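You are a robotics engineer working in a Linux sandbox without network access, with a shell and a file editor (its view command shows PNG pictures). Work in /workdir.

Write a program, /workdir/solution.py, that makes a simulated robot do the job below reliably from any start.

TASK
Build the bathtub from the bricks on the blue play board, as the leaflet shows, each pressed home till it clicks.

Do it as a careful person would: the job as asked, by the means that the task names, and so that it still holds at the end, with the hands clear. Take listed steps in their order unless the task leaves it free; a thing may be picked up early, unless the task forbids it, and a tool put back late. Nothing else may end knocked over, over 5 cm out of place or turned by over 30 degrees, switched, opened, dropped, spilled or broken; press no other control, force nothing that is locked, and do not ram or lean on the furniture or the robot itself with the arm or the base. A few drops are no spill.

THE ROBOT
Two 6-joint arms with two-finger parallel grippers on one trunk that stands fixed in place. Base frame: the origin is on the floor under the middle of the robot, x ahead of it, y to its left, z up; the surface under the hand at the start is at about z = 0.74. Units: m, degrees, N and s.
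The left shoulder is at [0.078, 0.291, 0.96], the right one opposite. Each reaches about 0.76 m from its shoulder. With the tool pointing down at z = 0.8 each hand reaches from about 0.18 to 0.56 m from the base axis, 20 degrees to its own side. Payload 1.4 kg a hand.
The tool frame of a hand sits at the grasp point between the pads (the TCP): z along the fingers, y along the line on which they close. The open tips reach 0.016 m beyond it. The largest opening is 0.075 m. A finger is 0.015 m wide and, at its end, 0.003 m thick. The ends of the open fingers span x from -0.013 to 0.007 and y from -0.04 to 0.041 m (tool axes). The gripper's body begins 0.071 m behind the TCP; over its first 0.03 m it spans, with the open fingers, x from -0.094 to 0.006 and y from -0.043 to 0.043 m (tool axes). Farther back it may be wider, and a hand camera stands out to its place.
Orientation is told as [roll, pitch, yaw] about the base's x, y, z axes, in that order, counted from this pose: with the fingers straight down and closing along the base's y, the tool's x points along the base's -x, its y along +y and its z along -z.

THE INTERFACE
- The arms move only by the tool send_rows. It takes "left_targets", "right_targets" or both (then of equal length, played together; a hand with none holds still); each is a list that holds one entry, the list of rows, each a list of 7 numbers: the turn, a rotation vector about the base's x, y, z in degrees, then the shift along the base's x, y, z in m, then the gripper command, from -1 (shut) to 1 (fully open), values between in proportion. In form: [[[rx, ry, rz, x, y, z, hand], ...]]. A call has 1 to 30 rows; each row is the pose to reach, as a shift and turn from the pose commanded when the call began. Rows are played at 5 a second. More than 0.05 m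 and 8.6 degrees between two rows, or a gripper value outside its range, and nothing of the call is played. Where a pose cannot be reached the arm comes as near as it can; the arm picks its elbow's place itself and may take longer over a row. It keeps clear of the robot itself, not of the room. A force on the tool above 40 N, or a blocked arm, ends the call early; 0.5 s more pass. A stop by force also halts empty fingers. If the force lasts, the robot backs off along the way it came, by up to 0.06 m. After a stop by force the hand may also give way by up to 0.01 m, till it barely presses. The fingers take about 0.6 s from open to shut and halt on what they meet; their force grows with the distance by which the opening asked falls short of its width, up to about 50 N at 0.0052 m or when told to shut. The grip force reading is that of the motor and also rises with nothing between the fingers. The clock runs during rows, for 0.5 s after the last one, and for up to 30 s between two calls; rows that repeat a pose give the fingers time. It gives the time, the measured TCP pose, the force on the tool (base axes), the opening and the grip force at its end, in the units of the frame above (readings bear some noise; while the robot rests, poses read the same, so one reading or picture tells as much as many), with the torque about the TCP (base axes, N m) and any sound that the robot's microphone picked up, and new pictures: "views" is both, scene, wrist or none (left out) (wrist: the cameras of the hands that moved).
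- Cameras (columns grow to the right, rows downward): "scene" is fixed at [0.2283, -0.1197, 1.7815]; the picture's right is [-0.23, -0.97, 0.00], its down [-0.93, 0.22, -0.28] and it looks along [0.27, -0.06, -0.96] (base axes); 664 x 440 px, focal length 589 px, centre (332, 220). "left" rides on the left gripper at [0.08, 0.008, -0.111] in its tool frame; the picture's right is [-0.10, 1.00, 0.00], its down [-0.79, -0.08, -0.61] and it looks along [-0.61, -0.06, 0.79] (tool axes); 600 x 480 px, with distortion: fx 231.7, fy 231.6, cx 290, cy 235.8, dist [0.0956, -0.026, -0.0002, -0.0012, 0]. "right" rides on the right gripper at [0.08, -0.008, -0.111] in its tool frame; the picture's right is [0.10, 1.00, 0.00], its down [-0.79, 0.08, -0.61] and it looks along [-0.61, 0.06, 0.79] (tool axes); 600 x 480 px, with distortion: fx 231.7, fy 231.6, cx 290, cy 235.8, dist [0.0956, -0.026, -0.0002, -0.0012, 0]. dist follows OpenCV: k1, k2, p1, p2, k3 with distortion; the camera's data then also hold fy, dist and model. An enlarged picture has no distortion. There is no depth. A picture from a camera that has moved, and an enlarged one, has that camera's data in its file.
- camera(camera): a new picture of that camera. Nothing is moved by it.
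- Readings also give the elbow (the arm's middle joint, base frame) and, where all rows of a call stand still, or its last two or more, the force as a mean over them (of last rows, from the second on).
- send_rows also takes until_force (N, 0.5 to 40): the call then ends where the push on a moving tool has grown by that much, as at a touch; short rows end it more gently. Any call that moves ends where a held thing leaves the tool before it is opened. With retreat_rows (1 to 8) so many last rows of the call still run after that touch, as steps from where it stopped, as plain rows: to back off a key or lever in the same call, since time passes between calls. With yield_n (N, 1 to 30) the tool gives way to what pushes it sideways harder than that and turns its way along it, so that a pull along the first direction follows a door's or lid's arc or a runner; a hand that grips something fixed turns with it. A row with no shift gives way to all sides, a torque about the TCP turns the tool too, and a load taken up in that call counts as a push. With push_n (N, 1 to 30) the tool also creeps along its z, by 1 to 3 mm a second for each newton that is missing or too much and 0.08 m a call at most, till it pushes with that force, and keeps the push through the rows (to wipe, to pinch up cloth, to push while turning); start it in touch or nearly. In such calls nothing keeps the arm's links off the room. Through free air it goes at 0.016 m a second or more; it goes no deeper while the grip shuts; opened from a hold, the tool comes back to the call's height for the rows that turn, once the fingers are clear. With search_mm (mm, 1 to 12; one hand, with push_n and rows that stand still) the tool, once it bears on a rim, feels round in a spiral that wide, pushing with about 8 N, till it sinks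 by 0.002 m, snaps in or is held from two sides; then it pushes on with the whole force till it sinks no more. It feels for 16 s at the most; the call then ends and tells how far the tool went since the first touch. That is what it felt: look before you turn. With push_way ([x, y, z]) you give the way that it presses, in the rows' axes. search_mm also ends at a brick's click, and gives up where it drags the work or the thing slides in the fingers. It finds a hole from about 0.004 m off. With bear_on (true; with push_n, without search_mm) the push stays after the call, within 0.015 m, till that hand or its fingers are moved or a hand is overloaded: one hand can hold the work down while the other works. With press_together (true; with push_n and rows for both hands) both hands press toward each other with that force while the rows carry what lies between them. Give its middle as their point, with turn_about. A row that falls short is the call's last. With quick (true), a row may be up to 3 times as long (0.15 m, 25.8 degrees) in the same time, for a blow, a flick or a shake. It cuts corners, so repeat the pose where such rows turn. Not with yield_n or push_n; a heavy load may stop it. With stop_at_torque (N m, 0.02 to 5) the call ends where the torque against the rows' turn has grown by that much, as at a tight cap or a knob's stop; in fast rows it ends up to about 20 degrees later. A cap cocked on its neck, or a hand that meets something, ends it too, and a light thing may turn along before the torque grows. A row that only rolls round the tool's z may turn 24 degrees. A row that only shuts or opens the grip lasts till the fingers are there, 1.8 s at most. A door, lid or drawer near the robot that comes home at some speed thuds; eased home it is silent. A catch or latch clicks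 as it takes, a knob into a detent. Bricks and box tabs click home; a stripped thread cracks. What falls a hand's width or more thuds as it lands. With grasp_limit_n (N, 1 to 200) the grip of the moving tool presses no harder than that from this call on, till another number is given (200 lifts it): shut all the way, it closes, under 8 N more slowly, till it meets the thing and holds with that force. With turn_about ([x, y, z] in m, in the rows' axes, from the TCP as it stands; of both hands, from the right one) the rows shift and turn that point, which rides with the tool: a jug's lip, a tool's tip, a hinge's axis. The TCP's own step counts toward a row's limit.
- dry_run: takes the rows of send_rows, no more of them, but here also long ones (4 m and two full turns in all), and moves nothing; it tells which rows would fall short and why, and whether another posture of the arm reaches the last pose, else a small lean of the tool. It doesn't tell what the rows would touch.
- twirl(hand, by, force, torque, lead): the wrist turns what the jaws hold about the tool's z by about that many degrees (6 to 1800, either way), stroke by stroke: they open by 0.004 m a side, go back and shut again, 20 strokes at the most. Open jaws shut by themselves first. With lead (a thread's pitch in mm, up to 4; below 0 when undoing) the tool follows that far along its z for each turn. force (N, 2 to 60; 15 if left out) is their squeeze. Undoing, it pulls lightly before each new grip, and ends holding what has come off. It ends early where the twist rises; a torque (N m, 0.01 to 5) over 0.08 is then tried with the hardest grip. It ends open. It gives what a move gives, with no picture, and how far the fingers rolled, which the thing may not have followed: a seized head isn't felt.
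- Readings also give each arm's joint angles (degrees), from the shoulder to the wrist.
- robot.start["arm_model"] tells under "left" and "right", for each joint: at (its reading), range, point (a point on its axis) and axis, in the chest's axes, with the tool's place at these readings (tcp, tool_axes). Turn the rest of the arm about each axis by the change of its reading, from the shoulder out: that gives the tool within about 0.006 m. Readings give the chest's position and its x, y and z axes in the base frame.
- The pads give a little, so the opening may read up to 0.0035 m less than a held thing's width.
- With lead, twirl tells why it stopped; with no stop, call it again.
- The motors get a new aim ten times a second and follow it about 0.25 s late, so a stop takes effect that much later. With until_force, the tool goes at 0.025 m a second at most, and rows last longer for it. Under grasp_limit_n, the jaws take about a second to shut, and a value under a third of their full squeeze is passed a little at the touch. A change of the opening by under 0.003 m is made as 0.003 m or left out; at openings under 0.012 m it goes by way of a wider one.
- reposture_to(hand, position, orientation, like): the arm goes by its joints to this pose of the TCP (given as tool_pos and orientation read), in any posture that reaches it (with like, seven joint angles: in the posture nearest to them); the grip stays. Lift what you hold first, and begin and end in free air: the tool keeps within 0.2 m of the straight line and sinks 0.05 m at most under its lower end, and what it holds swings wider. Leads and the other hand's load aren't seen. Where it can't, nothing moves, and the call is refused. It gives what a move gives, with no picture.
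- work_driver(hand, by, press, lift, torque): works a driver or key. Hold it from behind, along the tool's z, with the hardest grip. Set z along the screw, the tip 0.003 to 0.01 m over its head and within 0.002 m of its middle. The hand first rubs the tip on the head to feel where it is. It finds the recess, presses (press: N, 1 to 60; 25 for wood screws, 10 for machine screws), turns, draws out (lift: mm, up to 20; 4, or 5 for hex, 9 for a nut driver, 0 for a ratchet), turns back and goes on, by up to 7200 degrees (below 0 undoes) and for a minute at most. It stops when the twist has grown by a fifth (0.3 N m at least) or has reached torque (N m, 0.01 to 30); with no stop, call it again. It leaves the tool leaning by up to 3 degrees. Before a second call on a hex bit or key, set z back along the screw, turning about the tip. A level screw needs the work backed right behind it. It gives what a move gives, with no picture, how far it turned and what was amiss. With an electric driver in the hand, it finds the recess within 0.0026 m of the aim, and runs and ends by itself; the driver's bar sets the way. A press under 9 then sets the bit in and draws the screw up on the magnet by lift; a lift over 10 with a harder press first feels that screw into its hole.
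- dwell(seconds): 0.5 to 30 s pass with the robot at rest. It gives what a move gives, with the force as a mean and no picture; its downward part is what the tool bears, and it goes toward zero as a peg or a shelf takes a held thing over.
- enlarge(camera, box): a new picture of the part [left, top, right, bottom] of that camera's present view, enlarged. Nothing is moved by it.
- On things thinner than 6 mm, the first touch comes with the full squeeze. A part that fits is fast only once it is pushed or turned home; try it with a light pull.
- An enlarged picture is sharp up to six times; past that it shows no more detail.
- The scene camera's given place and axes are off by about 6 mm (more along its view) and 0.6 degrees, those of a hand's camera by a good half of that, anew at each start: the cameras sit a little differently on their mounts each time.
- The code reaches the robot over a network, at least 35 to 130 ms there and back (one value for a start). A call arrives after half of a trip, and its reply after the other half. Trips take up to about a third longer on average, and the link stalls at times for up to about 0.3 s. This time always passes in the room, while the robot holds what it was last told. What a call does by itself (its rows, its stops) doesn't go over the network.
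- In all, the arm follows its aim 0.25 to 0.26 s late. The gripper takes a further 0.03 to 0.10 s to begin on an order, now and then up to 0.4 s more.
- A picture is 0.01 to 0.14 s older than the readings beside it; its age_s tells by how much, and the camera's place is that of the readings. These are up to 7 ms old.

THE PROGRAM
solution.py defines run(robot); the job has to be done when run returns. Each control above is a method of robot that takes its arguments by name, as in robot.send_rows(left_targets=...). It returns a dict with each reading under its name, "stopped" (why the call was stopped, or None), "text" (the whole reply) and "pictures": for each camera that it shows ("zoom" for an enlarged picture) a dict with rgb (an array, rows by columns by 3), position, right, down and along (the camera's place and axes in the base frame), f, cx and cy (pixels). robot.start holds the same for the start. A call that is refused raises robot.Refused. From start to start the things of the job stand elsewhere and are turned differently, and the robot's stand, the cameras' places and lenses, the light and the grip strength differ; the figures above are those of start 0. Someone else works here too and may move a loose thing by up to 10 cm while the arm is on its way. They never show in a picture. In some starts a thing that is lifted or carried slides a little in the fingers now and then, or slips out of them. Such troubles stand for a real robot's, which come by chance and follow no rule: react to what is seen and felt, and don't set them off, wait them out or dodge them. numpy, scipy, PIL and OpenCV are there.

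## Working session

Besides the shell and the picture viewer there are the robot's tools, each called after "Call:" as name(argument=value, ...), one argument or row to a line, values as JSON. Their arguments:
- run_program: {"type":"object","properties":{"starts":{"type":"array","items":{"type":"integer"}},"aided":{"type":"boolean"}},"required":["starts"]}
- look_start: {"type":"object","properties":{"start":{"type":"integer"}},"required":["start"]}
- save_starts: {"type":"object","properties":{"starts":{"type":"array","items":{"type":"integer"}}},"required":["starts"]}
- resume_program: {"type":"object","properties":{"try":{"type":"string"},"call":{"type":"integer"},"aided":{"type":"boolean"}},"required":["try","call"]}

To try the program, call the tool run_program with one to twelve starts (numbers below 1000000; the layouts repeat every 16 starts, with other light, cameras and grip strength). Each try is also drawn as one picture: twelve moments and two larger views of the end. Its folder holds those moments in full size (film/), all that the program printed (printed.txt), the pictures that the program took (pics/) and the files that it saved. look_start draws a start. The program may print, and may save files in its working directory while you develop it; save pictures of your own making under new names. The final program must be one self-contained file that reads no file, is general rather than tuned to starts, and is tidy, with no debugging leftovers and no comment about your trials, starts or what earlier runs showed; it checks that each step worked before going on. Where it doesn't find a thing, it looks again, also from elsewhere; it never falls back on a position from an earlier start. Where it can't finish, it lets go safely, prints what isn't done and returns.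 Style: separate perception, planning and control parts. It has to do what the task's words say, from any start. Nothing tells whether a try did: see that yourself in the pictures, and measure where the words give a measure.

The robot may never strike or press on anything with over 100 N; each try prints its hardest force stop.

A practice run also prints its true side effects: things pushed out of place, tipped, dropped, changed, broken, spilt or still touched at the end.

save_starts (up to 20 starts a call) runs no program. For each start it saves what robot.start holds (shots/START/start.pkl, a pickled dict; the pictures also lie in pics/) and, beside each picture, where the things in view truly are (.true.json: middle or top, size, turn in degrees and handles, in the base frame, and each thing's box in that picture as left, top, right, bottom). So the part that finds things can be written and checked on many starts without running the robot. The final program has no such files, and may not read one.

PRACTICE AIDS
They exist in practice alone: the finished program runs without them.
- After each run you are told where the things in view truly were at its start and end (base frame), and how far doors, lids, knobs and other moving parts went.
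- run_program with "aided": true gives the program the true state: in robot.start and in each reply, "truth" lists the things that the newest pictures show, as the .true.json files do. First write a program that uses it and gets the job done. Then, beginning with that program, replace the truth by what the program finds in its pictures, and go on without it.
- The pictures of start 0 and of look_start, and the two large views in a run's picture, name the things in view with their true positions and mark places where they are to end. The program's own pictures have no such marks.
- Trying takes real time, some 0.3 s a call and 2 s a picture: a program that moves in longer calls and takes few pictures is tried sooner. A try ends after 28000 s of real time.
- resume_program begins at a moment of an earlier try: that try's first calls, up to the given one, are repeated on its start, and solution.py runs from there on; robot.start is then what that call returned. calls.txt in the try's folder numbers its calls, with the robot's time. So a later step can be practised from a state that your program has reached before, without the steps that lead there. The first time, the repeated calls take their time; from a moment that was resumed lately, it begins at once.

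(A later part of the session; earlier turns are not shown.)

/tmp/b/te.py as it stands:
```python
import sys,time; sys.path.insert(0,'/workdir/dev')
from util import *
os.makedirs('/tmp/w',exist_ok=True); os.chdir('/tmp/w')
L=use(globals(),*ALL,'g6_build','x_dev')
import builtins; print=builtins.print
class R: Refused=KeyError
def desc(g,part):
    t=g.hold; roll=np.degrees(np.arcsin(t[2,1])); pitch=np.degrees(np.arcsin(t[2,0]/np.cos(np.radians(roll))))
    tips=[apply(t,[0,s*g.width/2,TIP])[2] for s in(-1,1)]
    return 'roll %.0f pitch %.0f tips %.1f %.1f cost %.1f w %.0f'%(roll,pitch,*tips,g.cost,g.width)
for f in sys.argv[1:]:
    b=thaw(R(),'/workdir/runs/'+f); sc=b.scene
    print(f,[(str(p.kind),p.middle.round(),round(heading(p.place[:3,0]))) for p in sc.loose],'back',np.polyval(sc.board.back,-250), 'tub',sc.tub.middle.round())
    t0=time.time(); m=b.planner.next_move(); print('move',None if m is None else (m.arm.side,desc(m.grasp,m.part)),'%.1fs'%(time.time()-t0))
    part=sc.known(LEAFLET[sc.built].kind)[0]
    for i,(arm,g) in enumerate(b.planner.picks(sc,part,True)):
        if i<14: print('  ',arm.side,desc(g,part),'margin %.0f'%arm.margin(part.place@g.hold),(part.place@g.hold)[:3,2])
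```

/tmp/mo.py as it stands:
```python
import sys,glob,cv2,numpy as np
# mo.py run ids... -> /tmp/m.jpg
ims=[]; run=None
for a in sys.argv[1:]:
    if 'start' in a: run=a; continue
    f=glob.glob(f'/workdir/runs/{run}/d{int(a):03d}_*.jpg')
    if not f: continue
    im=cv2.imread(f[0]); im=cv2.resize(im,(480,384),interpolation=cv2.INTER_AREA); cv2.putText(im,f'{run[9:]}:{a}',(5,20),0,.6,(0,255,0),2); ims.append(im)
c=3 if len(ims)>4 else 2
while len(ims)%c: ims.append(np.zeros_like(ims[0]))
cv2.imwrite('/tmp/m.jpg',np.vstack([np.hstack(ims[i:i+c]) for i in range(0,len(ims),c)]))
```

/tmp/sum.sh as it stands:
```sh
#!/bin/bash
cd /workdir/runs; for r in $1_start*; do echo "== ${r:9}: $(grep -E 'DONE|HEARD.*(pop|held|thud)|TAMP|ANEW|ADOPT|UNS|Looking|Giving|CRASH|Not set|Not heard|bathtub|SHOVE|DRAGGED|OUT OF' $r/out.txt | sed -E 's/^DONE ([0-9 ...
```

Call:
run_program(
  starts=[72,73,74,75,76,77,78,79,80,81,82,83],
)

```text
start 72: the program ran to its end; ended at 1031 s after 824 calls; force stops 1, the hardest at 40 N; side effects: none; picture: runs/036_start72/film.png
truly, at the start (base frame, m): green base plate middle [0.562, -0.21, 0.753], turned -141.0 degrees; yellow two-by-four brick middle [0.639, 0.148, 0.759], turned -91.0 degrees; yellow two-by-four brick middle [0.437, 0.122, 0.758], turned -16.0 degrees; white two-by-eight building plate middle [0.463, -0.408, 0.753], turned -88.0 degrees; white two-by-eight building plate middle [0.523, 0.024, 0.753], turned 91.0 degrees; blue two-by-three building plate middle [0.596, -0.365, 0.753], turned 35.0 degrees; blue two-by-three building plate middle [0.432, -0.516, 0.75], turned 69.0 degrees; white one-by-six brick middle [0.514, -0.453, 0.759], turned 90.0 degrees; white one-by-six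 brick middle [0.594, 0.02, 0.759], turned 50.0 degrees; white one-by-four brick middle [0.643, -0.474, 0.759], turned 95.0 degrees; white one-by-four brick middle [0.426, 0.016, 0.748], turned -92.0 degrees; pink round brick middle [0.579, -0.063, 0.759], turned -92.0 degrees; brown one-by-four building plate middle [0.537, 0.165, 0.753], turned 166.0 degrees; purple one-by-two brick middle [0.576, -0.451, 0.759], turned -12.0 degrees; grey one-by-two brick middle [0.466, -0.605, 0.759], turned 111.0 degrees; red round brick middle [0.598, 0.164, 0.759], turned 178.0 degrees
truly, at the end (base frame, m): green base plate middle [0.479, -0.225, 0.753], turned -92.0 degrees; yellow two-by-four brick middle [0.478, -0.257, 0.766], turned 178.0 degrees; yellow two-by-four brick middle [0.48, -0.193, 0.766], turned 178.0 degrees; white two-by-eight building plate middle [0.463, -0.224, 0.778], turned 88.0 degrees; white two-by-eight building plate middle [0.495, -0.225, 0.778], turned 88.0 degrees; blue two-by-three building plate middle [0.478, -0.249, 0.785], turned 88.0 degrees; blue two-by-three building plate middle [0.48, -0.201, 0.785], turned 88.0 degrees; white one-by-six brick middle [0.503, -0.226, 0.791], turned 88.0 degrees; white one-by-six brick middle [0.455, -0.224, 0.791], turned 88.0 degrees; white one-by-four brick middle [0.477, -0.281, 0.791], turned -2.0 degrees; white one-by-four brick middle [0.481, -0.169, 0.791], turned -2.0 degrees; pink round brick middle [0.48, -0.209, 0.798], turned -92.0 degrees; brown one-by-four building plate middle [0.478, -0.249, 0.804], turned -2.0 degrees; purple one-by-two brick middle [0.478, -0.249, 0.817], turned -2.0 degrees; grey one-by-two brick middle [0.477, -0.281, 0.83], turned 178.0 degrees; red round brick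 middle [0.453, -0.28, 0.81], turned 12.0 degrees

start 73: the program ran to its end; ended at 895 s after 732 calls; force stops 0; side effects: none; picture: runs/036_start73/film.png
truly, at the start (base frame, m): green base plate middle [0.552, -0.187, 0.753], turned -121.0 degrees; yellow two-by-four brick middle [0.635, 0.196, 0.759], turned -90.0 degrees; yellow two-by-four brick middle [0.46, 0.195, 0.759], turned -88.0 degrees; white two-by-eight building plate middle [0.467, -0.363, 0.753], turned -87.0 degrees; white two-by-eight building plate middle [0.521, 0.07, 0.753], turned 92.0 degrees; blue two-by-three building plate middle [0.448, -0.533, 0.751], turned 99.0 degrees; blue two-by-three building plate middle [0.585, -0.319, 0.753], turned 94.0 degrees; white one-by-six brick middle [0.519, -0.407, 0.759], turned 91.0 degrees; white one-by-six brick middle [0.631, 0.122, 0.759], turned -3.0 degrees; white one-by-four brick middle [0.598, -0.438, 0.759], turned -29.0 degrees; white one-by-four brick middle [0.573, -0.048, 0.759], turned 88.0 degrees; pink round brick middle [0.617, 0.023, 0.759], turned 29.0 degrees; brown one-by-four building plate middle [0.558, 0.206, 0.753], turned -13.0 degrees; purple one-by-two brick middle [0.512, -0.504, 0.759], turned -151.0 degrees; grey one-by-two brick middle [0.575, -0.549, 0.759], turned 75.0 degrees; red round brick middle [0.456, -0.042, 0.759], turned -45.0 degrees
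truly, at the end (base frame, m): green base plate middle [0.479, -0.198, 0.753], turned -91.0 degrees; yellow two-by-four brick middle [0.478, -0.23, 0.766], turned 179.0 degrees; yellow two-by-four brick middle [0.48, -0.166, 0.766], turned -1.0 degrees; white two-by-eight building plate middle [0.463, -0.197, 0.778], turned 89.0 degrees; white two-by-eight building plate middle [0.495, -0.198, 0.778], turned 89.0 degrees; blue two-by-three building plate middle [0.48, -0.174, 0.785], turned 89.0 degrees; blue two-by-three building plate middle [0.478, -0.222, 0.785], turned 88.0 degrees; white one-by-six brick middle [0.503, -0.198, 0.791], turned 89.0 degrees; white one-by-six brick middle [0.455, -0.197, 0.791], turned -91.0 degrees; white one-by-four brick middle [0.478, -0.254, 0.791], turned -1.0 degrees; white one-by-four brick middle [0.48, -0.142, 0.791], turned 179.0 degrees; pink round brick middle [0.479, -0.182, 0.798], turned -2.0 degrees; brown one-by-four building plate middle [0.479, -0.222, 0.804], turned 179.0 degrees; purple one-by-two brick middle [0.479, -0.222, 0.817], turned 179.0 degrees; grey one-by-two brick middle [0.478, -0.254, 0.83], turned 178.0 degrees; red round brick middle [0.454, -0.253, 0.81], turned -76.0 degrees

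start 74: the program ran to its end; ended at 1025 s after 813 calls; force stops 2, the hardest at 40 N; side effects: none; picture: runs/036_start74/film.png
truly, at the start (base frame, m): green base plate middle [0.508, -0.229, 0.753], turned 113.0 degrees; yellow two-by-four brick middle [0.637, 0.096, 0.759], turned -133.0 degrees; yellow two-by-four brick middle [0.469, 0.16, 0.759], turned -90.0 degrees; white two-by-eight building plate middle [0.444, -0.544, 0.753], turned -88.0 degrees; white two-by-eight building plate middle [0.526, 0.033, 0.753], turned 90.0 degrees; blue two-by-three building plate middle [0.605, -0.534, 0.753], turned 96.0 degrees; blue two-by-three building plate middle [0.62, -0.475, 0.753], turned 180.0 degrees; white one-by-six brick middle [0.444, -0.442, 0.759], turned -1.0 degrees; white one-by-six brick middle [0.575, 0.037, 0.759], turned -91.0 degrees; white one-by-four brick middle [0.526, -0.379, 0.759], turned 64.0 degrees; white one-by-four brick middle [0.425, -0.003, 0.748], turned -100.0 degrees; pink round brick middle [0.642, -0.05, 0.759], turned 65.0 degrees; brown one-by-four building plate middle [0.52, 0.157, 0.753], turned 87.0 degrees; purple one-by-two brick middle [0.614, -0.386, 0.759], turned 98.0 degrees; grey one-by-two brick middle [0.514, -0.595, 0.759], turned -175.0 degrees; red round brick middle [0.545, -0.07, 0.759], turned 179.0 degrees
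truly, at the end (base frame, m): green base plate middle [0.481, -0.228, 0.753], turned -92.0 degrees; yellow two-by-four brick middle [0.48, -0.26, 0.766], turned 178.0 degrees; yellow two-by-four brick middle [0.482, -0.196, 0.766], turned 178.0 degrees; white two-by-eight building plate middle [0.465, -0.227, 0.778], turned -92.0 degrees; white two-by-eight building plate middle [0.497, -0.228, 0.778], turned 88.0 degrees; blue two-by-three building plate middle [0.48, -0.252, 0.785], turned 88.0 degrees; blue two-by-three building plate middle [0.481, -0.204, 0.785], turned -92.0 degrees; white one-by-six brick middle [0.505, -0.228, 0.791], turned -92.0 degrees; white one-by-six brick middle [0.457, -0.227, 0.791], turned 88.0 degrees; white one-by-four brick middle [0.482, -0.172, 0.791], turned -2.0 degrees; white one-by-four brick middle [0.479, -0.284, 0.791], turned 178.0 degrees; pink round brick middle [0.481, -0.212, 0.798], turned 88.0 degrees; brown one-by-four building plate middle [0.48, -0.252, 0.804], turned 178.0 degrees; purple one-by-two brick middle [0.48, -0.252, 0.817], turned -1.0 degrees; grey one-by-two brick middle [0.479, -0.284, 0.83], turned 178.0 degrees; red round brick middle [0.455, -0.283, 0.81], turned 179.0 degrees

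start 75: the program ran to its end; ended at 1076 s after 829 calls; force stops 1, the hardest at 40 N; side effects: none; picture: runs/036_start75/film.png
truly, at the start (base frame, m): green base plate middle [0.524, -0.163, 0.753], turned -172.0 degrees; yellow two-by-four brick middle [0.639, 0.198, 0.759], turned -91.0 degrees; yellow two-by-four brick middle [0.464, 0.2, 0.759], turned -89.0 degrees; white two-by-eight building plate middle [0.463, -0.358, 0.753], turned -88.0 degrees; white two-by-eight building plate middle [0.523, 0.074, 0.753], turned 91.0 degrees; blue two-by-three building plate middle [0.544, -0.533, 0.753], turned -89.0 degrees; blue two-by-three building plate middle [0.632, -0.292, 0.753], turned -124.0 degrees; white one-by-six brick middle [0.464, -0.456, 0.759], turned -178.0 degrees; white one-by-six brick middle [0.632, 0.102, 0.759], turned -143.0 degrees; white one-by-four brick middle [0.634, -0.505, 0.759], turned -109.0 degrees; white one-by-four brick middle [0.459, -0.028, 0.759], turned -136.0 degrees; pink round brick middle [0.617, 0.018, 0.759], turned 80.0 degrees; brown one-by-four building plate middle [0.516, 0.198, 0.753], turned 88.0 degrees; purple one-by-two brick middle [0.596, -0.372, 0.759], turned -126.0 degrees; grey one-by-two brick middle [0.433, -0.514, 0.756], turned 45.0 degrees; red round brick middle [0.466, 0.036, 0.759], turned 15.0 degrees
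truly, at the end (base frame, m): green base plate middle [0.479, -0.197, 0.753], turned 91.0 degrees; yellow two-by-four brick middle [0.479, -0.229, 0.766], turned -179.0 degrees; yellow two-by-four brick middle [0.479, -0.165, 0.766], turned -179.0 degrees; white two-by-eight building plate middle [0.463, -0.197, 0.778], turned 91.0 degrees; white two-by-eight building plate middle [0.495, -0.196, 0.778], turned 91.0 degrees; blue two-by-three building plate middle [0.479, -0.221, 0.785], turned -89.0 degrees; blue two-by-three building plate middle [0.479, -0.173, 0.785], turned -89.0 degrees; white one-by-six brick middle [0.503, -0.196, 0.791], turned 91.0 degrees; white one-by-six brick middle [0.455, -0.197, 0.791], turned -89.0 degrees; white one-by-four brick middle [0.48, -0.253, 0.791], turned 1.0 degrees; white one-by-four brick middle [0.478, -0.141, 0.791], turned -179.0 degrees; pink round brick middle [0.479, -0.181, 0.798], turned 1.0 degrees; brown one-by-four building plate middle [0.479, -0.221, 0.804], turned -179.0 degrees; purple one-by-two brick middle [0.479, -0.221, 0.817], turned 1.0 degrees; grey one-by-two brick middle [0.48, -0.253, 0.81], turned 1.0 degrees; red round brick middle [0.455, -0.253, 0.81], turned -138.0 degrees

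start 76: the program ran to its end; ended at 932 s after 791 calls; force stops 2, the hardest at 40 N; side effects: none; picture: runs/036_start76/film.png
truly, at the start (base frame, m): green base plate middle [0.482, -0.245, 0.753], turned 77.0 degrees; yellow two-by-four brick middle [0.639, 0.148, 0.759], turned -91.0 degrees; yellow two-by-four brick middle [0.43, 0.071, 0.757], turned 142.0 degrees; white two-by-eight building plate middle [0.448, -0.414, 0.753], turned -99.0 degrees; white two-by-eight building plate middle [0.523, 0.024, 0.753], turned 91.0 degrees; blue two-by-three building plate middle [0.625, -0.568, 0.753], turned -11.0 degrees; blue two-by-three building plate middle [0.573, -0.375, 0.753], turned 111.0 degrees; white one-by-six brick middle [0.455, -0.589, 0.759], turned 15.0 degrees; white one-by-six brick middle [0.6, 0.02, 0.759], turned 92.0 degrees; white one-by-four brick middle [0.532, -0.507, 0.759], turned 139.0 degrees; white one-by-four brick middle [0.461, -0.014, 0.759], turned -83.0 degrees; pink round brick middle [0.579, -0.106, 0.759], turned 145.0 degrees; brown one-by-four building plate middle [0.516, 0.148, 0.753], turned 88.0 degrees; purple one-by-two brick middle [0.435, -0.534, 0.757], turned 30.0 degrees; grey one-by-two brick middle [0.624, -0.459, 0.759], turned 118.0 degrees; red round brick middle [0.513, -0.105, 0.759], turned 6.0 degrees
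truly, at the end (base frame, m): green base plate middle [0.487, -0.241, 0.753], turned 89.0 degrees; yellow two-by-four brick middle [0.486, -0.273, 0.766], turned 179.0 degrees; yellow two-by-four brick middle [0.487, -0.209, 0.766], turned 179.0 degrees; white two-by-eight building plate middle [0.471, -0.241, 0.778], turned 89.0 degrees; white two-by-eight building plate middle [0.503, -0.242, 0.778], turned 89.0 degrees; blue two-by-three building plate middle [0.486, -0.265, 0.785], turned -91.0 degrees; blue two-by-three building plate middle [0.487, -0.217, 0.785], turned 89.0 degrees; white one-by-six brick middle [0.511, -0.242, 0.791], turned -91.0 degrees; white one-by-six brick middle [0.463, -0.241, 0.791], turned -91.0 degrees; white one-by-four brick middle [0.485, -0.297, 0.791], turned 179.0 degrees; white one-by-four brick middle [0.488, -0.185, 0.791], turned 179.0 degrees; pink round brick middle [0.487, -0.225, 0.798], turned -91.0 degrees; brown one-by-four building plate middle [0.486, -0.265, 0.804], turned 179.0 degrees; purple one-by-two brick middle [0.486, -0.265, 0.817], turned -1.0 degrees; grey one-by-two brick middle [0.485, -0.297, 0.83], turned 179.0 degrees; red round brick middle [0.462, -0.297, 0.81], turned -69.0 degrees

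start 77: the program ran to its end; ended at 924 s after 745 calls; force stops 0; side effects: none; picture: runs/036_start77/film.png
truly, at the start (base frame, m): green base plate middle [0.448, -0.236, 0.753], turned 38.0 degrees; yellow two-by-four brick middle [0.639, 0.098, 0.759], turned -91.0 degrees; yellow two-by-four brick middle [0.472, 0.082, 0.759], turned -94.0 degrees; white two-by-eight building plate middle [0.461, -0.424, 0.753], turned -90.0 degrees; white two-by-eight building plate middle [0.523, -0.026, 0.753], turned 91.0 degrees; blue two-by-three building plate middle [0.454, -0.58, 0.753], turned 34.0 degrees; blue two-by-three building plate middle [0.552, -0.384, 0.753], turned -90.0 degrees; white one-by-six brick middle [0.615, -0.422, 0.759], turned 74.0 degrees; white one-by-six brick middle [0.642, -0.041, 0.759], turned 111.0 degrees; white one-by-four brick middle [0.6, -0.571, 0.759], turned 12.0 degrees; white one-by-four brick middle [0.471, -0.047, 0.759], turned 59.0 degrees; pink round brick middle [0.643, -0.139, 0.759], turned 72.0 degrees; brown one-by-four building plate middle [0.516, 0.098, 0.753], turned 88.0 degrees; purple one-by-two brick middle [0.525, -0.466, 0.759], turned -68.0 degrees; grey one-by-two brick middle [0.447, -0.638, 0.759], turned 135.0 degrees; red round brick middle [0.507, -0.128, 0.759], turned -83.0 degrees
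truly, at the end (base frame, m): green base plate middle [0.484, -0.238, 0.753], turned 92.0 degrees; yellow two-by-four brick middle [0.485, -0.27, 0.766], turned -178.0 degrees; yellow two-by-four brick middle [0.483, -0.206, 0.766], turned 2.0 degrees; white two-by-eight building plate middle [0.468, -0.238, 0.778], turned 92.0 degrees; white two-by-eight building plate middle [0.5, -0.237, 0.778], turned 92.0 degrees; blue two-by-three building plate middle [0.484, -0.214, 0.785], turned 92.0 degrees; blue two-by-three building plate middle [0.485, -0.262, 0.785], turned 92.0 degrees; white one-by-six brick middle [0.508, -0.237, 0.791], turned -88.0 degrees; white one-by-six brick middle [0.46, -0.239, 0.791], turned 92.0 degrees; white one-by-four brick middle [0.486, -0.294, 0.791], turned 2.0 degrees; white one-by-four brick middle [0.483, -0.182, 0.791], turned 2.0 degrees; pink round brick middle [0.484, -0.222, 0.798], turned 92.0 degrees; brown one-by-four building plate middle [0.485, -0.262, 0.804], turned -178.0 degrees; purple one-by-two brick middle [0.485, -0.262, 0.817], turned 2.0 degrees; grey one-by-two brick middle [0.486, -0.294, 0.83], turned -178.0 degrees; red round brick middle [0.462, -0.295, 0.81], turned -99.0 degrees

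start 78: the program ran to its end; ended at 1063 s after 877 calls; force stops 1, the hardest at 40 N; side effects: none; picture: runs/036_start78/film.png
truly, at the start (base frame, m): green base plate middle [0.472, -0.141, 0.753], turned 84.0 degrees; yellow two-by-four brick middle [0.62, 0.261, 0.759], turned -5.0 degrees; yellow two-by-four brick middle [0.464, 0.25, 0.759], turned -89.0 degrees; white two-by-eight building plate middle [0.463, -0.308, 0.753], turned -88.0 degrees; white two-by-eight building plate middle [0.523, 0.124, 0.753], turned 91.0 degrees; blue two-by-three building plate middle [0.469, -0.455, 0.753], turned -174.0 degrees; blue two-by-three building plate middle [0.581, -0.266, 0.753], turned 93.0 degrees; white one-by-six brick middle [0.514, -0.353, 0.759], turned 90.0 degrees; white one-by-six brick middle [0.573, 0.129, 0.759], turned -91.0 degrees; white one-by-four brick middle [0.616, -0.4, 0.759], turned -11.0 degrees; white one-by-four brick middle [0.433, 0.126, 0.757], turned -10.0 degrees; pink round brick middle [0.603, 0.003, 0.759], turned 110.0 degrees; brown one-by-four building plate middle [0.433, 0.048, 0.751], turned 166.0 degrees; purple one-by-two brick middle [0.643, -0.337, 0.759], turned 59.0 degrees; grey one-by-two brick middle [0.622, -0.451, 0.759], turned -74.0 degrees; red round brick middle [0.563, 0.255, 0.759], turned 53.0 degrees
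truly, at the end (base frame, m): green base plate middle [0.483, -0.204, 0.753], turned 90.0 degrees; yellow two-by-four brick middle [0.483, -0.236, 0.766], turned 0.0 degrees; yellow two-by-four brick middle [0.483, -0.172, 0.766], turned 0.0 degrees; white two-by-eight building plate middle [0.467, -0.204, 0.778], turned -90.0 degrees; white two-by-eight building plate middle [0.499, -0.204, 0.778], turned 90.0 degrees; blue two-by-three building plate middle [0.483, -0.18, 0.785], turned -90.0 degrees; blue two-by-three building plate middle [0.483, -0.228, 0.785], turned 90.0 degrees; white one-by-six brick middle [0.507, -0.204, 0.791], turned 90.0 degrees; white one-by-six brick middle [0.459, -0.204, 0.791], turned -90.0 degrees; white one-by-four brick middle [0.483, -0.148, 0.791], turned 0.0 degrees; white one-by-four brick middle [0.483, -0.26, 0.791], turned 0.0 degrees; pink round brick middle [0.483, -0.188, 0.798], turned 90.0 degrees; brown one-by-four building plate middle [0.483, -0.228, 0.804], turned 180.0 degrees; purple one-by-two brick middle [0.483, -0.228, 0.817], turned 180.0 degrees; grey one-by-two brick middle [0.483, -0.26, 0.81], turned 180.0 degrees; red round brick middle [0.459, -0.26, 0.81], turned 70.0 degrees

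start 79: the program ran to its end; ended at 956 s after 737 calls; force stops 0; side effects: none; picture: runs/036_start79/film.png
truly, at the start (base frame, m): green base plate middle [0.534, -0.182, 0.753], turned 9.0 degrees; yellow two-by-four brick middle [0.641, 0.162, 0.759], turned -90.0 degrees; yellow two-by-four brick middle [0.463, -0.076, 0.759], turned -12.0 degrees; white two-by-eight building plate middle [0.47, -0.396, 0.753], turned -87.0 degrees; white two-by-eight building plate middle [0.606, -0.057, 0.753], turned -178.0 degrees; blue two-by-three building plate middle [0.556, -0.519, 0.753], turned -91.0 degrees; blue two-by-three building plate middle [0.605, -0.337, 0.753], turned 118.0 degrees; white one-by-six brick middle [0.528, -0.398, 0.759], turned 68.0 degrees; white one-by-six brick middle [0.457, 0.054, 0.759], turned -152.0 degrees; white one-by-four brick middle [0.634, -0.559, 0.759], turned -75.0 degrees; white one-by-four brick middle [0.432, 0.129, 0.757], turned -158.0 degrees; pink round brick middle [0.629, 0.002, 0.759], turned -48.0 degrees; brown one-by-four building plate middle [0.517, 0.161, 0.753], turned 89.0 degrees; purple one-by-two brick middle [0.637, -0.49, 0.759], turned -39.0 degrees; grey one-by-two brick middle [0.47, -0.495, 0.759], turned -74.0 degrees; red round brick middle [0.589, 0.11, 0.759], turned -105.0 degrees
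truly, at the end (base frame, m): green base plate middle [0.485, -0.205, 0.753], turned -86.0 degrees; yellow two-by-four brick middle [0.487, -0.237, 0.766], turned -175.0 degrees; yellow two-by-four brick middle [0.482, -0.173, 0.766], turned 5.0 degrees; white two-by-eight building plate middle [0.469, -0.206, 0.778], turned 94.0 degrees; white two-by-eight building plate middle [0.501, -0.203, 0.778], turned -86.0 degrees; blue two-by-three building plate middle [0.487, -0.229, 0.785], turned -86.0 degrees; blue two-by-three building plate middle [0.483, -0.181, 0.785], turned 94.0 degrees; white one-by-six brick middle [0.509, -0.203, 0.791], turned -86.0 degrees; white one-by-six brick middle [0.461, -0.207, 0.791], turned -86.0 degrees; white one-by-four brick middle [0.489, -0.26, 0.791], turned 4.0 degrees; white one-by-four brick middle [0.48, -0.149, 0.791], turned -175.0 degrees; pink round brick middle [0.484, -0.189, 0.798], turned -85.0 degrees; brown one-by-four building plate middle [0.487, -0.229, 0.804], turned -176.0 degrees; purple one-by-two brick middle [0.487, -0.229, 0.817], turned 4.0 degrees; grey one-by-two brick middle [0.489, -0.26, 0.81], turned 4.0 degrees; red round brick middle [0.465, -0.262, 0.81], turned -61.0 degrees

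start 80: the program ran to its end; ended at 968 s after 769 calls; force stops 0; side effects: none; picture: runs/036_start80/film.png
truly, at the start (base frame, m): green base plate middle [0.455, -0.21, 0.753], turned -44.0 degrees; yellow two-by-four brick middle [0.478, -0.082, 0.759], turned -160.0 degrees; yellow two-by-four brick middle [0.464, 0.15, 0.759], turned -89.0 degrees; white two-by-eight building plate middle [0.463, -0.408, 0.753], turned -88.0 degrees; white two-by-eight building plate middle [0.523, 0.024, 0.753], turned 91.0 degrees; blue two-by-three building plate middle [0.485, -0.542, 0.753], turned 78.0 degrees; blue two-by-three building plate middle [0.54, -0.354, 0.753], turned 165.0 degrees; white one-by-six brick middle [0.514, -0.453, 0.759], turned 90.0 degrees; white one-by-six brick middle [0.573, 0.029, 0.759], turned -91.0 degrees; white one-by-four brick middle [0.602, -0.543, 0.759], turned 77.0 degrees; white one-by-four brick middle [0.474, 0.039, 0.759], turned 102.0 degrees; pink round brick middle [0.595, -0.082, 0.759], turned 48.0 degrees; brown one-by-four building plate middle [0.531, 0.133, 0.753], turned 70.0 degrees; purple one-by-two brick middle [0.43, -0.557, 0.756], turned -18.0 degrees; grey one-by-two brick middle [0.464, -0.599, 0.759], turned -14.0 degrees; red round brick middle [0.631, 0.055, 0.759], turned -1.0 degrees
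truly, at the end (base frame, m): green base plate middle [0.487, -0.213, 0.753], turned 89.0 degrees; yellow two-by-four brick middle [0.488, -0.181, 0.766], turned 179.0 degrees; yellow two-by-four brick middle [0.487, -0.245, 0.766], turned -1.0 degrees; white two-by-eight building plate middle [0.471, -0.213, 0.778], turned 89.0 degrees; white two-by-eight building plate middle [0.503, -0.213, 0.778], turned 89.0 degrees; blue two-by-three building plate middle [0.487, -0.237, 0.785], turned 89.0 degrees; blue two-by-three building plate middle [0.488, -0.189, 0.785], turned 89.0 degrees; white one-by-six brick middle [0.511, -0.214, 0.791], turned 89.0 degrees; white one-by-six brick middle [0.463, -0.213, 0.791], turned 89.0 degrees; white one-by-four brick middle [0.487, -0.269, 0.791], turned 179.0 degrees; white one-by-four brick middle [0.488, -0.157, 0.791], turned -1.0 degrees; pink round brick middle [0.487, -0.197, 0.798], turned -1.0 degrees; brown one-by-four building plate middle [0.487, -0.237, 0.804], turned 179.0 degrees; purple one-by-two brick middle [0.487, -0.237, 0.817], turned -1.0 degrees; grey one-by-two brick middle [0.487, -0.269, 0.83], turned 180.0 degrees; red round brick middle [0.463, -0.269, 0.81], turned -31.0 degrees

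start 81: the program ran to its end; ended at 971 s after 823 calls; force stops 1, the hardest at 40 N; side effects: none; picture: runs/036_start81/film.png
truly, at the start (base frame, m): green base plate middle [0.5, -0.173, 0.753], turned -1.0 degrees; yellow two-by-four brick middle [0.639, 0.148, 0.759], turned -91.0 degrees; yellow two-by-four brick middle [0.464, 0.15, 0.759], turned -89.0 degrees; white two-by-eight building plate middle [0.446, -0.429, 0.753], turned -169.0 degrees; white two-by-eight building plate middle [0.523, 0.024, 0.753], turned 91.0 degrees; blue two-by-three building plate middle [0.643, -0.526, 0.753], turned -147.0 degrees; blue two-by-three building plate middle [0.479, -0.532, 0.753], turned 3.0 degrees; white one-by-six brick middle [0.642, -0.351, 0.759], turned 47.0 degrees; white one-by-six brick middle [0.611, 0.005, 0.759], turned -19.0 degrees; white one-by-four brick middle [0.42, -0.602, 0.748], turned -97.0 degrees; white one-by-four brick middle [0.438, 0.077, 0.758], turned -35.0 degrees; pink round brick middle [0.628, -0.093, 0.759], turned -64.0 degrees; brown one-by-four building plate middle [0.516, 0.148, 0.753], turned 88.0 degrees; purple one-by-two brick middle [0.54, -0.35, 0.759], turned -11.0 degrees; grey one-by-two brick middle [0.532, -0.542, 0.759], turned 66.0 degrees; red round brick middle [0.588, 0.06, 0.759], turned -96.0 degrees
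truly, at the end (base frame, m): green base plate middle [0.501, -0.219, 0.753], turned -95.0 degrees; yellow two-by-four brick middle [0.499, -0.251, 0.766], turned 175.0 degrees; yellow two-by-four brick middle [0.504, -0.187, 0.766], turned -5.0 degrees; white two-by-eight building plate middle [0.485, -0.218, 0.778], turned -95.0 degrees; white two-by-eight building plate middle [0.517, -0.22, 0.778], turned 85.0 degrees; blue two-by-three building plate middle [0.499, -0.243, 0.785], turned -95.0 degrees; blue two-by-three building plate middle [0.503, -0.195, 0.785], turned 85.0 degrees; white one-by-six brick middle [0.525, -0.221, 0.791], turned -95.0 degrees; white one-by-six brick middle [0.477, -0.217, 0.791], turned 85.0 degrees; white one-by-four brick middle [0.497, -0.275, 0.791], turned -5.0 degrees; white one-by-four brick middle [0.505, -0.163, 0.791], turned -5.0 degrees; pink round brick middle [0.502, -0.203, 0.798], turned -95.0 degrees; brown one-by-four building plate middle [0.499, -0.243, 0.804], turned 175.0 degrees; purple one-by-two brick middle [0.499, -0.243, 0.817], turned -5.0 degrees; grey one-by-two brick middle [0.497, -0.275, 0.83], turned 175.0 degrees; red round brick middle [0.473, -0.273, 0.81], turned -128.0 degrees

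start 82: the program ran to its end; ended at 834 s after 592 calls; force stops 0; side effects: none; picture: runs/036_start82/film.png
truly, at the start (base frame, m): green base plate middle [0.553, -0.166, 0.753], turned 177.0 degrees; yellow two-by-four brick middle [0.639, 0.248, 0.759], turned -91.0 degrees; yellow two-by-four brick middle [0.464, 0.25, 0.759], turned -89.0 degrees; white two-by-eight building plate middle [0.463, -0.308, 0.753], turned -88.0 degrees; white two-by-eight building plate middle [0.523, 0.124, 0.753], turned 91.0 degrees; blue two-by-three building plate middle [0.548, -0.488, 0.753], turned 103.0 degrees; blue two-by-three building plate middle [0.635, -0.27, 0.753], turned 103.0 degrees; white one-by-six brick middle [0.64, -0.439, 0.759], turned 61.0 degrees; white one-by-six brick middle [0.434, 0.124, 0.758], turned -28.0 degrees; white one-by-four brick middle [0.572, -0.412, 0.759], turned -89.0 degrees; white one-by-four brick middle [0.636, 0.014, 0.759], turned 85.0 degrees; pink round brick middle [0.493, 0.02, 0.759], turned 58.0 degrees; brown one-by-four building plate middle [0.51, 0.233, 0.753], turned 95.0 degrees; purple one-by-two brick middle [0.523, -0.299, 0.759], turned 58.0 degrees; grey one-by-two brick middle [0.492, -0.503, 0.759], turned -22.0 degrees; red round brick middle [0.622, 0.162, 0.759], turned -74.0 degrees
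truly, at the end (base frame, m): green base plate middle [0.489, -0.179, 0.753], turned 92.0 degrees; yellow two-by-four brick middle [0.49, -0.211, 0.766], turned -178.0 degrees; yellow two-by-four brick middle [0.488, -0.147, 0.766], turned 2.0 degrees; white two-by-eight building plate middle [0.473, -0.179, 0.778], turned -88.0 degrees; white two-by-eight building plate middle [0.505, -0.178, 0.778], turned 92.0 degrees; blue two-by-three building plate middle [0.49, -0.203, 0.785], turned -88.0 degrees; blue two-by-three building plate middle [0.488, -0.155, 0.785], turned 92.0 degrees; white one-by-six brick middle [0.465, -0.179, 0.791], turned -88.0 degrees; white one-by-six brick middle [0.513, -0.178, 0.791], turned -88.0 degrees; white one-by-four brick middle [0.487, -0.123, 0.791], turned -178.0 degrees; white one-by-four brick middle [0.636, 0.014, 0.759], turned 85.0 degrees; pink round brick middle [0.493, 0.02, 0.759], turned 58.0 degrees; brown one-by-four building plate middle [0.51, 0.233, 0.753], turned 95.0 degrees; purple one-by-two brick middle [0.523, -0.299, 0.759], turned 58.0 degrees; grey one-by-two brick middle [0.492, -0.503, 0.759], turned -22.0 degrees; red round brick middle [0.622, 0.162, 0.759], turned -74.0 degrees

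start 83: the program ran to its end; ended at 1050 s after 862 calls; force stops 0; side effects: none; picture: runs/036_start83/film.png
truly, at the start (base frame, m): green base plate middle [0.446, -0.147, 0.753], turned -78.0 degrees; yellow two-by-four brick middle [0.625, 0.213, 0.759], turned 84.0 degrees; yellow two-by-four brick middle [0.494, 0.243, 0.759], turned -26.0 degrees; white two-by-eight building plate middle [0.432, -0.328, 0.752], turned -136.0 degrees; white two-by-eight building plate middle [0.473, 0.065, 0.753], turned 14.0 degrees; blue two-by-three building plate middle [0.588, -0.457, 0.753], turned -15.0 degrees; blue two-by-three building plate middle [0.592, -0.276, 0.753], turned -88.0 degrees; white one-by-six brick middle [0.52, -0.398, 0.759], turned 99.0 degrees; white one-by-six brick middle [0.564, 0.128, 0.759], turned -90.0 degrees; white one-by-four brick middle [0.64, -0.362, 0.759], turned -66.0 degrees; white one-by-four brick middle [0.448, 0.152, 0.759], turned -91.0 degrees; pink round brick middle [0.583, 0.017, 0.759], turned 128.0 degrees; brown one-by-four building plate middle [0.51, 0.169, 0.753], turned -127.0 degrees; purple one-by-two brick middle [0.458, -0.499, 0.759], turned -89.0 degrees; grey one-by-two brick middle [0.582, -0.346, 0.759], turned -143.0 degrees; red round brick middle [0.631, 0.09, 0.759], turned -105.0 degrees
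truly, at the end (base frame, m): green base plate middle [0.479, -0.18, 0.753], turned 88.0 degrees; yellow two-by-four brick middle [0.481, -0.148, 0.766], turned -2.0 degrees; yellow two-by-four brick middle [0.478, -0.212, 0.766], turned -2.0 degrees; white two-by-eight building plate middle [0.463, -0.179, 0.778], turned -92.0 degrees; white two-by-eight building plate middle [0.495, -0.18, 0.778], turned -92.0 degrees; blue two-by-three building plate middle [0.478, -0.204, 0.785], turned -92.0 degrees; blue two-by-three building plate middle [0.48, -0.156, 0.785], turned -93.0 degrees; white one-by-six brick middle [0.503, -0.181, 0.791], turned 88.0 degrees; white one-by-six brick middle [0.455, -0.179, 0.791], turned -92.0 degrees; white one-by-four brick middle [0.482, -0.124, 0.791], turned -2.0 degrees; white one-by-four brick middle [0.477, -0.236, 0.791], turned -2.0 degrees; pink round brick middle [0.48, -0.164, 0.798], turned 88.0 degrees; brown one-by-four building plate middle [0.478, -0.204, 0.804], turned 177.0 degrees; purple one-by-two brick middle [0.478, -0.204, 0.817], turned -2.0 degrees; grey one-by-two brick middle [0.477, -0.236, 0.81], turned -3.0 degrees; red round brick middle [0.453, -0.235, 0.81], turned -164.0 degrees
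```

```bash
/tmp/sum.sh 036; cd /workdir/runs/036_start82; grep -n -E '^PICK|Looking|Giving|DONE|^SET' out.txt | tail -42 | cut -c1-170
```

```text
== 72: 1 2 3 4 5 6 <<white 1x6 has slid in the fingers. 7 8 9 10 11 UNSTRADDLED 12 13 14 15 16 17 18 OK 
== 73: 1 2 3 4 5 6 7 8 9 10 11 12 13 14 15 16 17 18 OK 
== 74: <<yellow 2x4 gone> 1 2 3 4 5 6 7 8 9 10 11 12 SLIP <<right arm stopped in row 20 (right hand): the held thing left the tool. 13 UNSUITED 14 15 16 17 18 OK 
== 75: 1 2 3 4 5 6 7 <<white 1x6 gone> 8 9 10 11 UNSTRADDLED 12 13 14 15 UNSUITED 16 17 18 OK 
== 76: 1 2 3 4 5 6 7 8 9 10 11 UNSTRADDLED UNSTRADDLED 12 13 14 15 16 17 18 OK 
== 77: 1 2 3 4 5 6 7 8 9 10 11 12 13 14 15 16 17 18 OK 
== 78: 1 2 3 4 5 6 7 8 9 10 11 UNSTRADDLED 12 13 14 15 16 17 18 OK 
== 79: 1 2 3 4 5 6 7 8 9 10 11 12 13 14 15 16 17 18 OK 
== 80: 1 2 3 4 5 6 7 8 9 10 11 12 13 14 15 16 17 18 OK 
== 81: 1 2 3 4 5 6 7 8 9 10 11 12 POP 13(u1) TAMP 14 15 UNSUITED 16 17 18 OK 
== 82: 1 2 3 4 5 6 7 8 UNSUITED UNSUITED 9 <<no grasp leads on toward setting the white 1x4. UNSUITED <<white 1x4 gone> UNSUITED <<no grasp leads on toward setting the white 1x4. UNSUITED <<white 1x4 gone> UNSUITED <<white 1x4 gone> UNSUITED <<no grasp leads on toward setting the white 1x4. UNSUITED <<no grasp leads on toward setting the white 1x4. UNSUITED <<no grasp leads on toward setting the white 1x4. Giving up, because no move leads on. Not set: white 1x4 (step 6), pink 2x2 round brick (step 7), brown 1x4 plate (step 7), purple 1x2 brick (step 8), grey 1x2 brick (step 8), blue 1x1 round brick (step 9), red 1x1 round brick (step 9), grey 1x2 brick (step 10), grey 2x2 brick (step 11) 
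== 83: 1 2 3 4 5 UNSTRADDLED UNSTRADDLED 6 7 8 9 10 11 12 13 14 15 16 17 18 OK 
446:DONE 6 unclicked 0 t 432.5 call 338 rt 2975
448:PICK white 1x6 brick left at [434.2  119.12 755.54] tilt 7  tool z [ 0.13 -0.01 -0.99] t 278.3
467:PICK white 1x6 brick right at [381.87 -32.03 749.6 ] tilt 0  tool z [ 0. -0. -1.] t 436.1
478:SET white 1x6 brick
508:DONE 7 unclicked 0 t 490.8 call 384 rt 3196
510:PICK white 1x6 brick right at [ 637.83 -433.8   756.6 ] tilt 0 studs tool z [ 0.43 -0.25 -0.87] t 490.8
530:PICK white 1x6 brick right at [ 388.17 -308.84  749.6 ] tilt 0  tool z [-0. -0. -1.] t 516.8
544:SET white 1x6 brick
570:DONE 8 unclicked 0 t 550.0 call 428 rt 3426
572:PICK white 1x4 brick right at [ 580.39 -412.92  756.6 ] tilt 0  tool z [-0.  0. -1.] t 550.0
577:PICK white 1x4 brick left at [636.58  10.27 756.6 ] tilt 0  tool z [ 0.62 -0.19 -0.76] t 462.1
584:PICK white 1x4 brick right at [ 575.43 -413.54  756.6 ] tilt 0  tool z [ 0.14 -0.   -0.99] t 567.4
601:PICK white 1x4 brick right at [ 381.28 -285.4   749.6 ] tilt 0  tool z [ 0.  0. -1.] t 601.9
612:SET white 1x4 brick
671:DONE 9 unclicked 0 t 635.4 call 488 rt 3776
673:Looking again, because no grasp leads on toward setting the white 1x4 brick.
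674:SETBACK call 488
678:PICK white 1x4 brick left at [634.36  13.83 756.6 ] tilt 0  tool z [ 0.64 -0.07 -0.77] t 578.4
685:PICK white 1x4 brick right at [611.49   6.62 771.76] tilt 16  tool z [ 0.29  0.48 -0.83] t 654.5
688:Looking again, because the white 1x4 brick is not where it was.
689:SETBACK call 506
693:PICK white 1x4 brick left at [633.72  14.22 756.6 ] tilt 0  tool z [ 0.64 -0.07 -0.77] t 665.9
700:Looking again, because no grasp leads on toward setting the white 1x4 brick.
701:SETBACK call 519
705:PICK white 1x4 brick left at [632.42   8.92 756.6 ] tilt 0  tool z [ 0.64 -0.05 -0.77] t 706.3
711:PICK white 1x4 brick right at [613.15   2.76 773.17] tilt 16  tool z [ 0.31  0.46 -0.83] t 690.7
714:Looking again, because the white 1x4 brick is not where it was.
715:SETBACK call 535
719:PICK white 1x4 brick left at [633.74  13.31 756.6 ] tilt 0  tool z [ 0.64 -0.07 -0.77] t 721.0
725:PICK white 1x4 brick right at [608.01   9.23 774.14] tilt 16  tool z [ 0.38  0.35 -0.86] t 744.9
728:Looking again, because the white 1x4 brick is not where it was.
729:SETBACK call 554
733:PICK white 1x4 brick left at [633.72  13.57 756.6 ] tilt 0  tool z [ 0.64 -0.07 -0.77] t 756.2
740:Looking again, because no grasp leads on toward setting the white 1x4 brick.
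741:SETBACK call 567
745:PICK white 1x4 brick left at [632.78   8.71 756.6 ] tilt 0  tool z [ 0.64 -0.05 -0.77] t 796.5
752:Looking again, because no grasp leads on toward setting the white 1x4 brick.
753:SETBACK call 577
757:PICK white 1x4 brick left at [632.8    9.03 756.6 ] tilt 0  tool z [ 0.64 -0.05 -0.77] t 816.1
764:Looking again, because no grasp leads on toward setting the white 1x4 brick.
765:SETBACK call 587
766:Giving up, because no move leads on.
```

```bash
cd /workdir/runs/036_start82; sed -n '572,583p;671,712p' out.txt | cut -c1-170
```

```text
PICK white 1x4 brick right at [ 580.39 -412.92  756.6 ] tilt 0  tool z [-0.  0. -1.] t 550.0
[209] fit white 1x4 brick 0.82/0.72 313 
  sight moved [-4.96 -0.62  0.  ] yaw -0.4 E [ 0.    0.   -2.3   2.39 -1.47  0.05]
UNSUITED 5.21502711687458
== call 432 cpu 40 rt 3448 
PICK white 1x4 brick left at [636.58  10.27 756.6 ] tilt 0  tool z [ 0.62 -0.19 -0.76] t 462.1
[210] fit white 1x4 brick 0.75/0.70 288 
  sight moved [ 0.78 -2.81 12.  ] yaw -0.7 E [ 0.    0.   -1.11  0.2   1.34  0.  ]
[211] fit pink 2x2 round brick 0.87/0.85 67 
  neighbour moved [-0.93 -0.3   3.87]
UNSUITED -39.97892010377723
== call 437 cpu 41 rt 3473 
DONE 9 unclicked 0 t 635.4 call 488 rt 3776
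== call 488 cpu 46 rt 3776 
Looking again, because no grasp leads on toward setting the white 1x4 brick.
SETBACK call 488
[242] view gr60:77 wh4:92 pi4:89 bl1:73
survey missing []
== call 496 cpu 48 rt 3806 
PICK white 1x4 brick left at [634.36  13.83 756.6 ] tilt 0  tool z [ 0.64 -0.07 -0.77] t 578.4
[243] fit white 1x4 brick 0.74/0.64 253 
  sight moved [-22.87  -7.21  15.16] yaw -7.8 E [ 0.    0.   -1.11  0.2   1.34  0.  ]
[244] fit pink 2x2 round brick 0.90/0.88 90 
  neighbour moved [  1.64 -10.38   3.54]
UNSUITED -17.351966060562745
== call 500 cpu 49 rt 3829 
PICK white 1x4 brick right at [611.49   6.62 771.76] tilt 16  tool z [ 0.29  0.48 -0.83] t 654.5
[245] fit white 1x4 brick 0.41/0.36 296 
[246] fit white 1x4 brick 0.48/0.39 293 
Looking again, because the white 1x4 brick is not where it was.
SETBACK call 506
[247] view gr60:65 wh4:92 pi4:90 bl1:85 br4:61
survey missing []
== call 514 cpu 52 rt 3874 
PICK white 1x4 brick left at [633.72  14.22 756.6 ] tilt 0  tool z [ 0.64 -0.07 -0.77] t 665.9
[248] fit white 1x4 brick 0.79/0.66 270 
  sight moved [ 6.33 -8.91  5.13] yaw -9.3 E [ 0.    0.   -1.11  0.2   1.34  0.  ]
[249] fit pink 2x2 round brick 0.89/0.84 101 
  neighbour moved [-4.63 -1.41  3.53]
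UNSUITED -43.817437744141785
== call 519 cpu 53 rt 3902 
Looking again, because no grasp leads on toward setting the white 1x4 brick.
SETBACK call 519
[250] view gr60:65 wh4:94 pi4:91
survey missing []
== call 527 cpu 54 rt 3930 
PICK white 1x4 brick left at [632.42   8.92 756.6 ] tilt 0  tool z [ 0.64 -0.05 -0.77] t 706.3
[251] fit white 1x4 brick 0.76/0.67 271 
  sight moved [-19.28  -6.17  16.57] yaw -11.6 E [ 0.    0.   -0.07  0.37  1.55  0.  ]
[252] fit pink 2x2 round brick 0.48/0.48 34 
UNSUITED -18.665798779459692
== call 529 cpu 55 rt 3947 
PICK white 1x4 brick right at [613.15   2.76 773.17] tilt 16  tool z [ 0.31  0.46 -0.83] t 690.7
[253] fit white 1x4 brick 0.43/0.36 293 
```

```bash
cd /workdir/runs; python /tmp/mo.py 036_start82 210 243 245 248 251 252; python /tmp/b/te.py 036_start82/s0496.pkl 036_start82/s0488.pkl
```

```text
036_start82/s0496.pkl [('white 1x4 brick', array([634.,  14., 757.]), 84), ('pink 2x2 round brick', array([492.,  23., 757.]), 147), ('blue 1x1 round brick', array([609.,  96., 757.]), 0), ('purple 1x2 brick', array([ 523., -301.,  757.]), 56), ('grey 1x2 brick', array([565., 226., 757.]), -64), ('brown 1x4 plate', array([512., 233., 750.]), -85), ('red 1x1 round brick', array([624., 162., 757.]), 0), ('grey 2x2 brick', array([ 639., -349.,  757.]), 142), ('grey 1x2 brick', array([ 493., -505.,  757.]), 156)] back 670.292976213488 tub [ 484. -176.  750.]
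move ('left', 'roll 0 pitch -40 tips 13.0 13.0 cost 25.7 w 63') 1.9s
   left roll 0 pitch -40 tips 13.0 13.0 cost 25.7 w 63 margin 22 [ 0.64 -0.07 -0.77]
   left roll 0 pitch -40 tips 17.0 17.0 cost 26.7 w 63 margin 21 [ 0.64 -0.07 -0.77]
   left roll -6 pitch -40 tips 16.6 9.8 cost 35.6 w 63 margin 29 [ 0.62 -0.2  -0.76]
   left roll -6 pitch -40 tips 16.6 9.8 cost 37.3 w 63 margin 25 [ 0.62 -0.2  -0.76]
   left roll -6 pitch -40 tips 16.6 9.8 cost 37.3 w 63 margin 33 [ 0.62 -0.2  -0.76]
   right roll -11 pitch -41 tips 18.7 15.6 cost 43.6 w 15 margin 21 [ 0.32  0.59 -0.74]
   right roll -11 pitch -41 tips 13.7 10.6 cost 45.6 w 15 margin 21 [ 0.32  0.59 -0.74]
   right roll -18 pitch -37 tips 16.4 11.7 cost 45.9 w 15 margin 25 [ 0.43  0.49 -0.76]
   left roll 18 pitch -37 tips 11.7 16.4 cost 45.9 w 15 margin 22 [ 0.32 -0.57 -0.76]
   right roll -18 pitch -37 tips 16.4 11.7 cost 47.6 w 15 margin 22 [ 0.43  0.49 -0.76]
   right roll -18 pitch -37 tips 16.4 11.7 cost 47.6 w 15 margin 27 [ 0.43  0.49 -0.76]
   left roll 18 pitch -37 tips 11.7 16.4 cost 47.6 w 15 margin 21 [ 0.32 -0.57 -0.76]
   left roll 18 pitch -37 tips 11.7 16.4 cost 47.6 w 15 margin 23 [ 0.32 -0.57 -0.76]
   right roll -11 pitch -41 tips 18.7 15.6 cost 47.6 w 15 margin 26 [ 0.32  0.59 -0.74]
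036_start82/s0488.pkl [('white 1x4 brick', array([637.,   7., 769.]), -95), ('pink 2x2 round brick', array([495.,  11., 757.]), -121), ('purple 1x2 brick', array([ 523., -301.,  757.]), 56), ('grey 1x2 brick', array([565., 226., 757.]), -64), ('blue 1x1 round brick', array([612.,  96., 757.]), 0), ('brown 1x4 plate', array([512., 233., 750.]), -85), ('red 1x1 round brick', array([624., 162., 757.]), 0), ('grey 2x2 brick', array([ 639., -349.,  757.]), 142), ('grey 1x2 brick', array([ 493., -505.,  757.]), 156)] back 670.292976213488 tub [ 487. -175.  750.]
move None 0.5s
```

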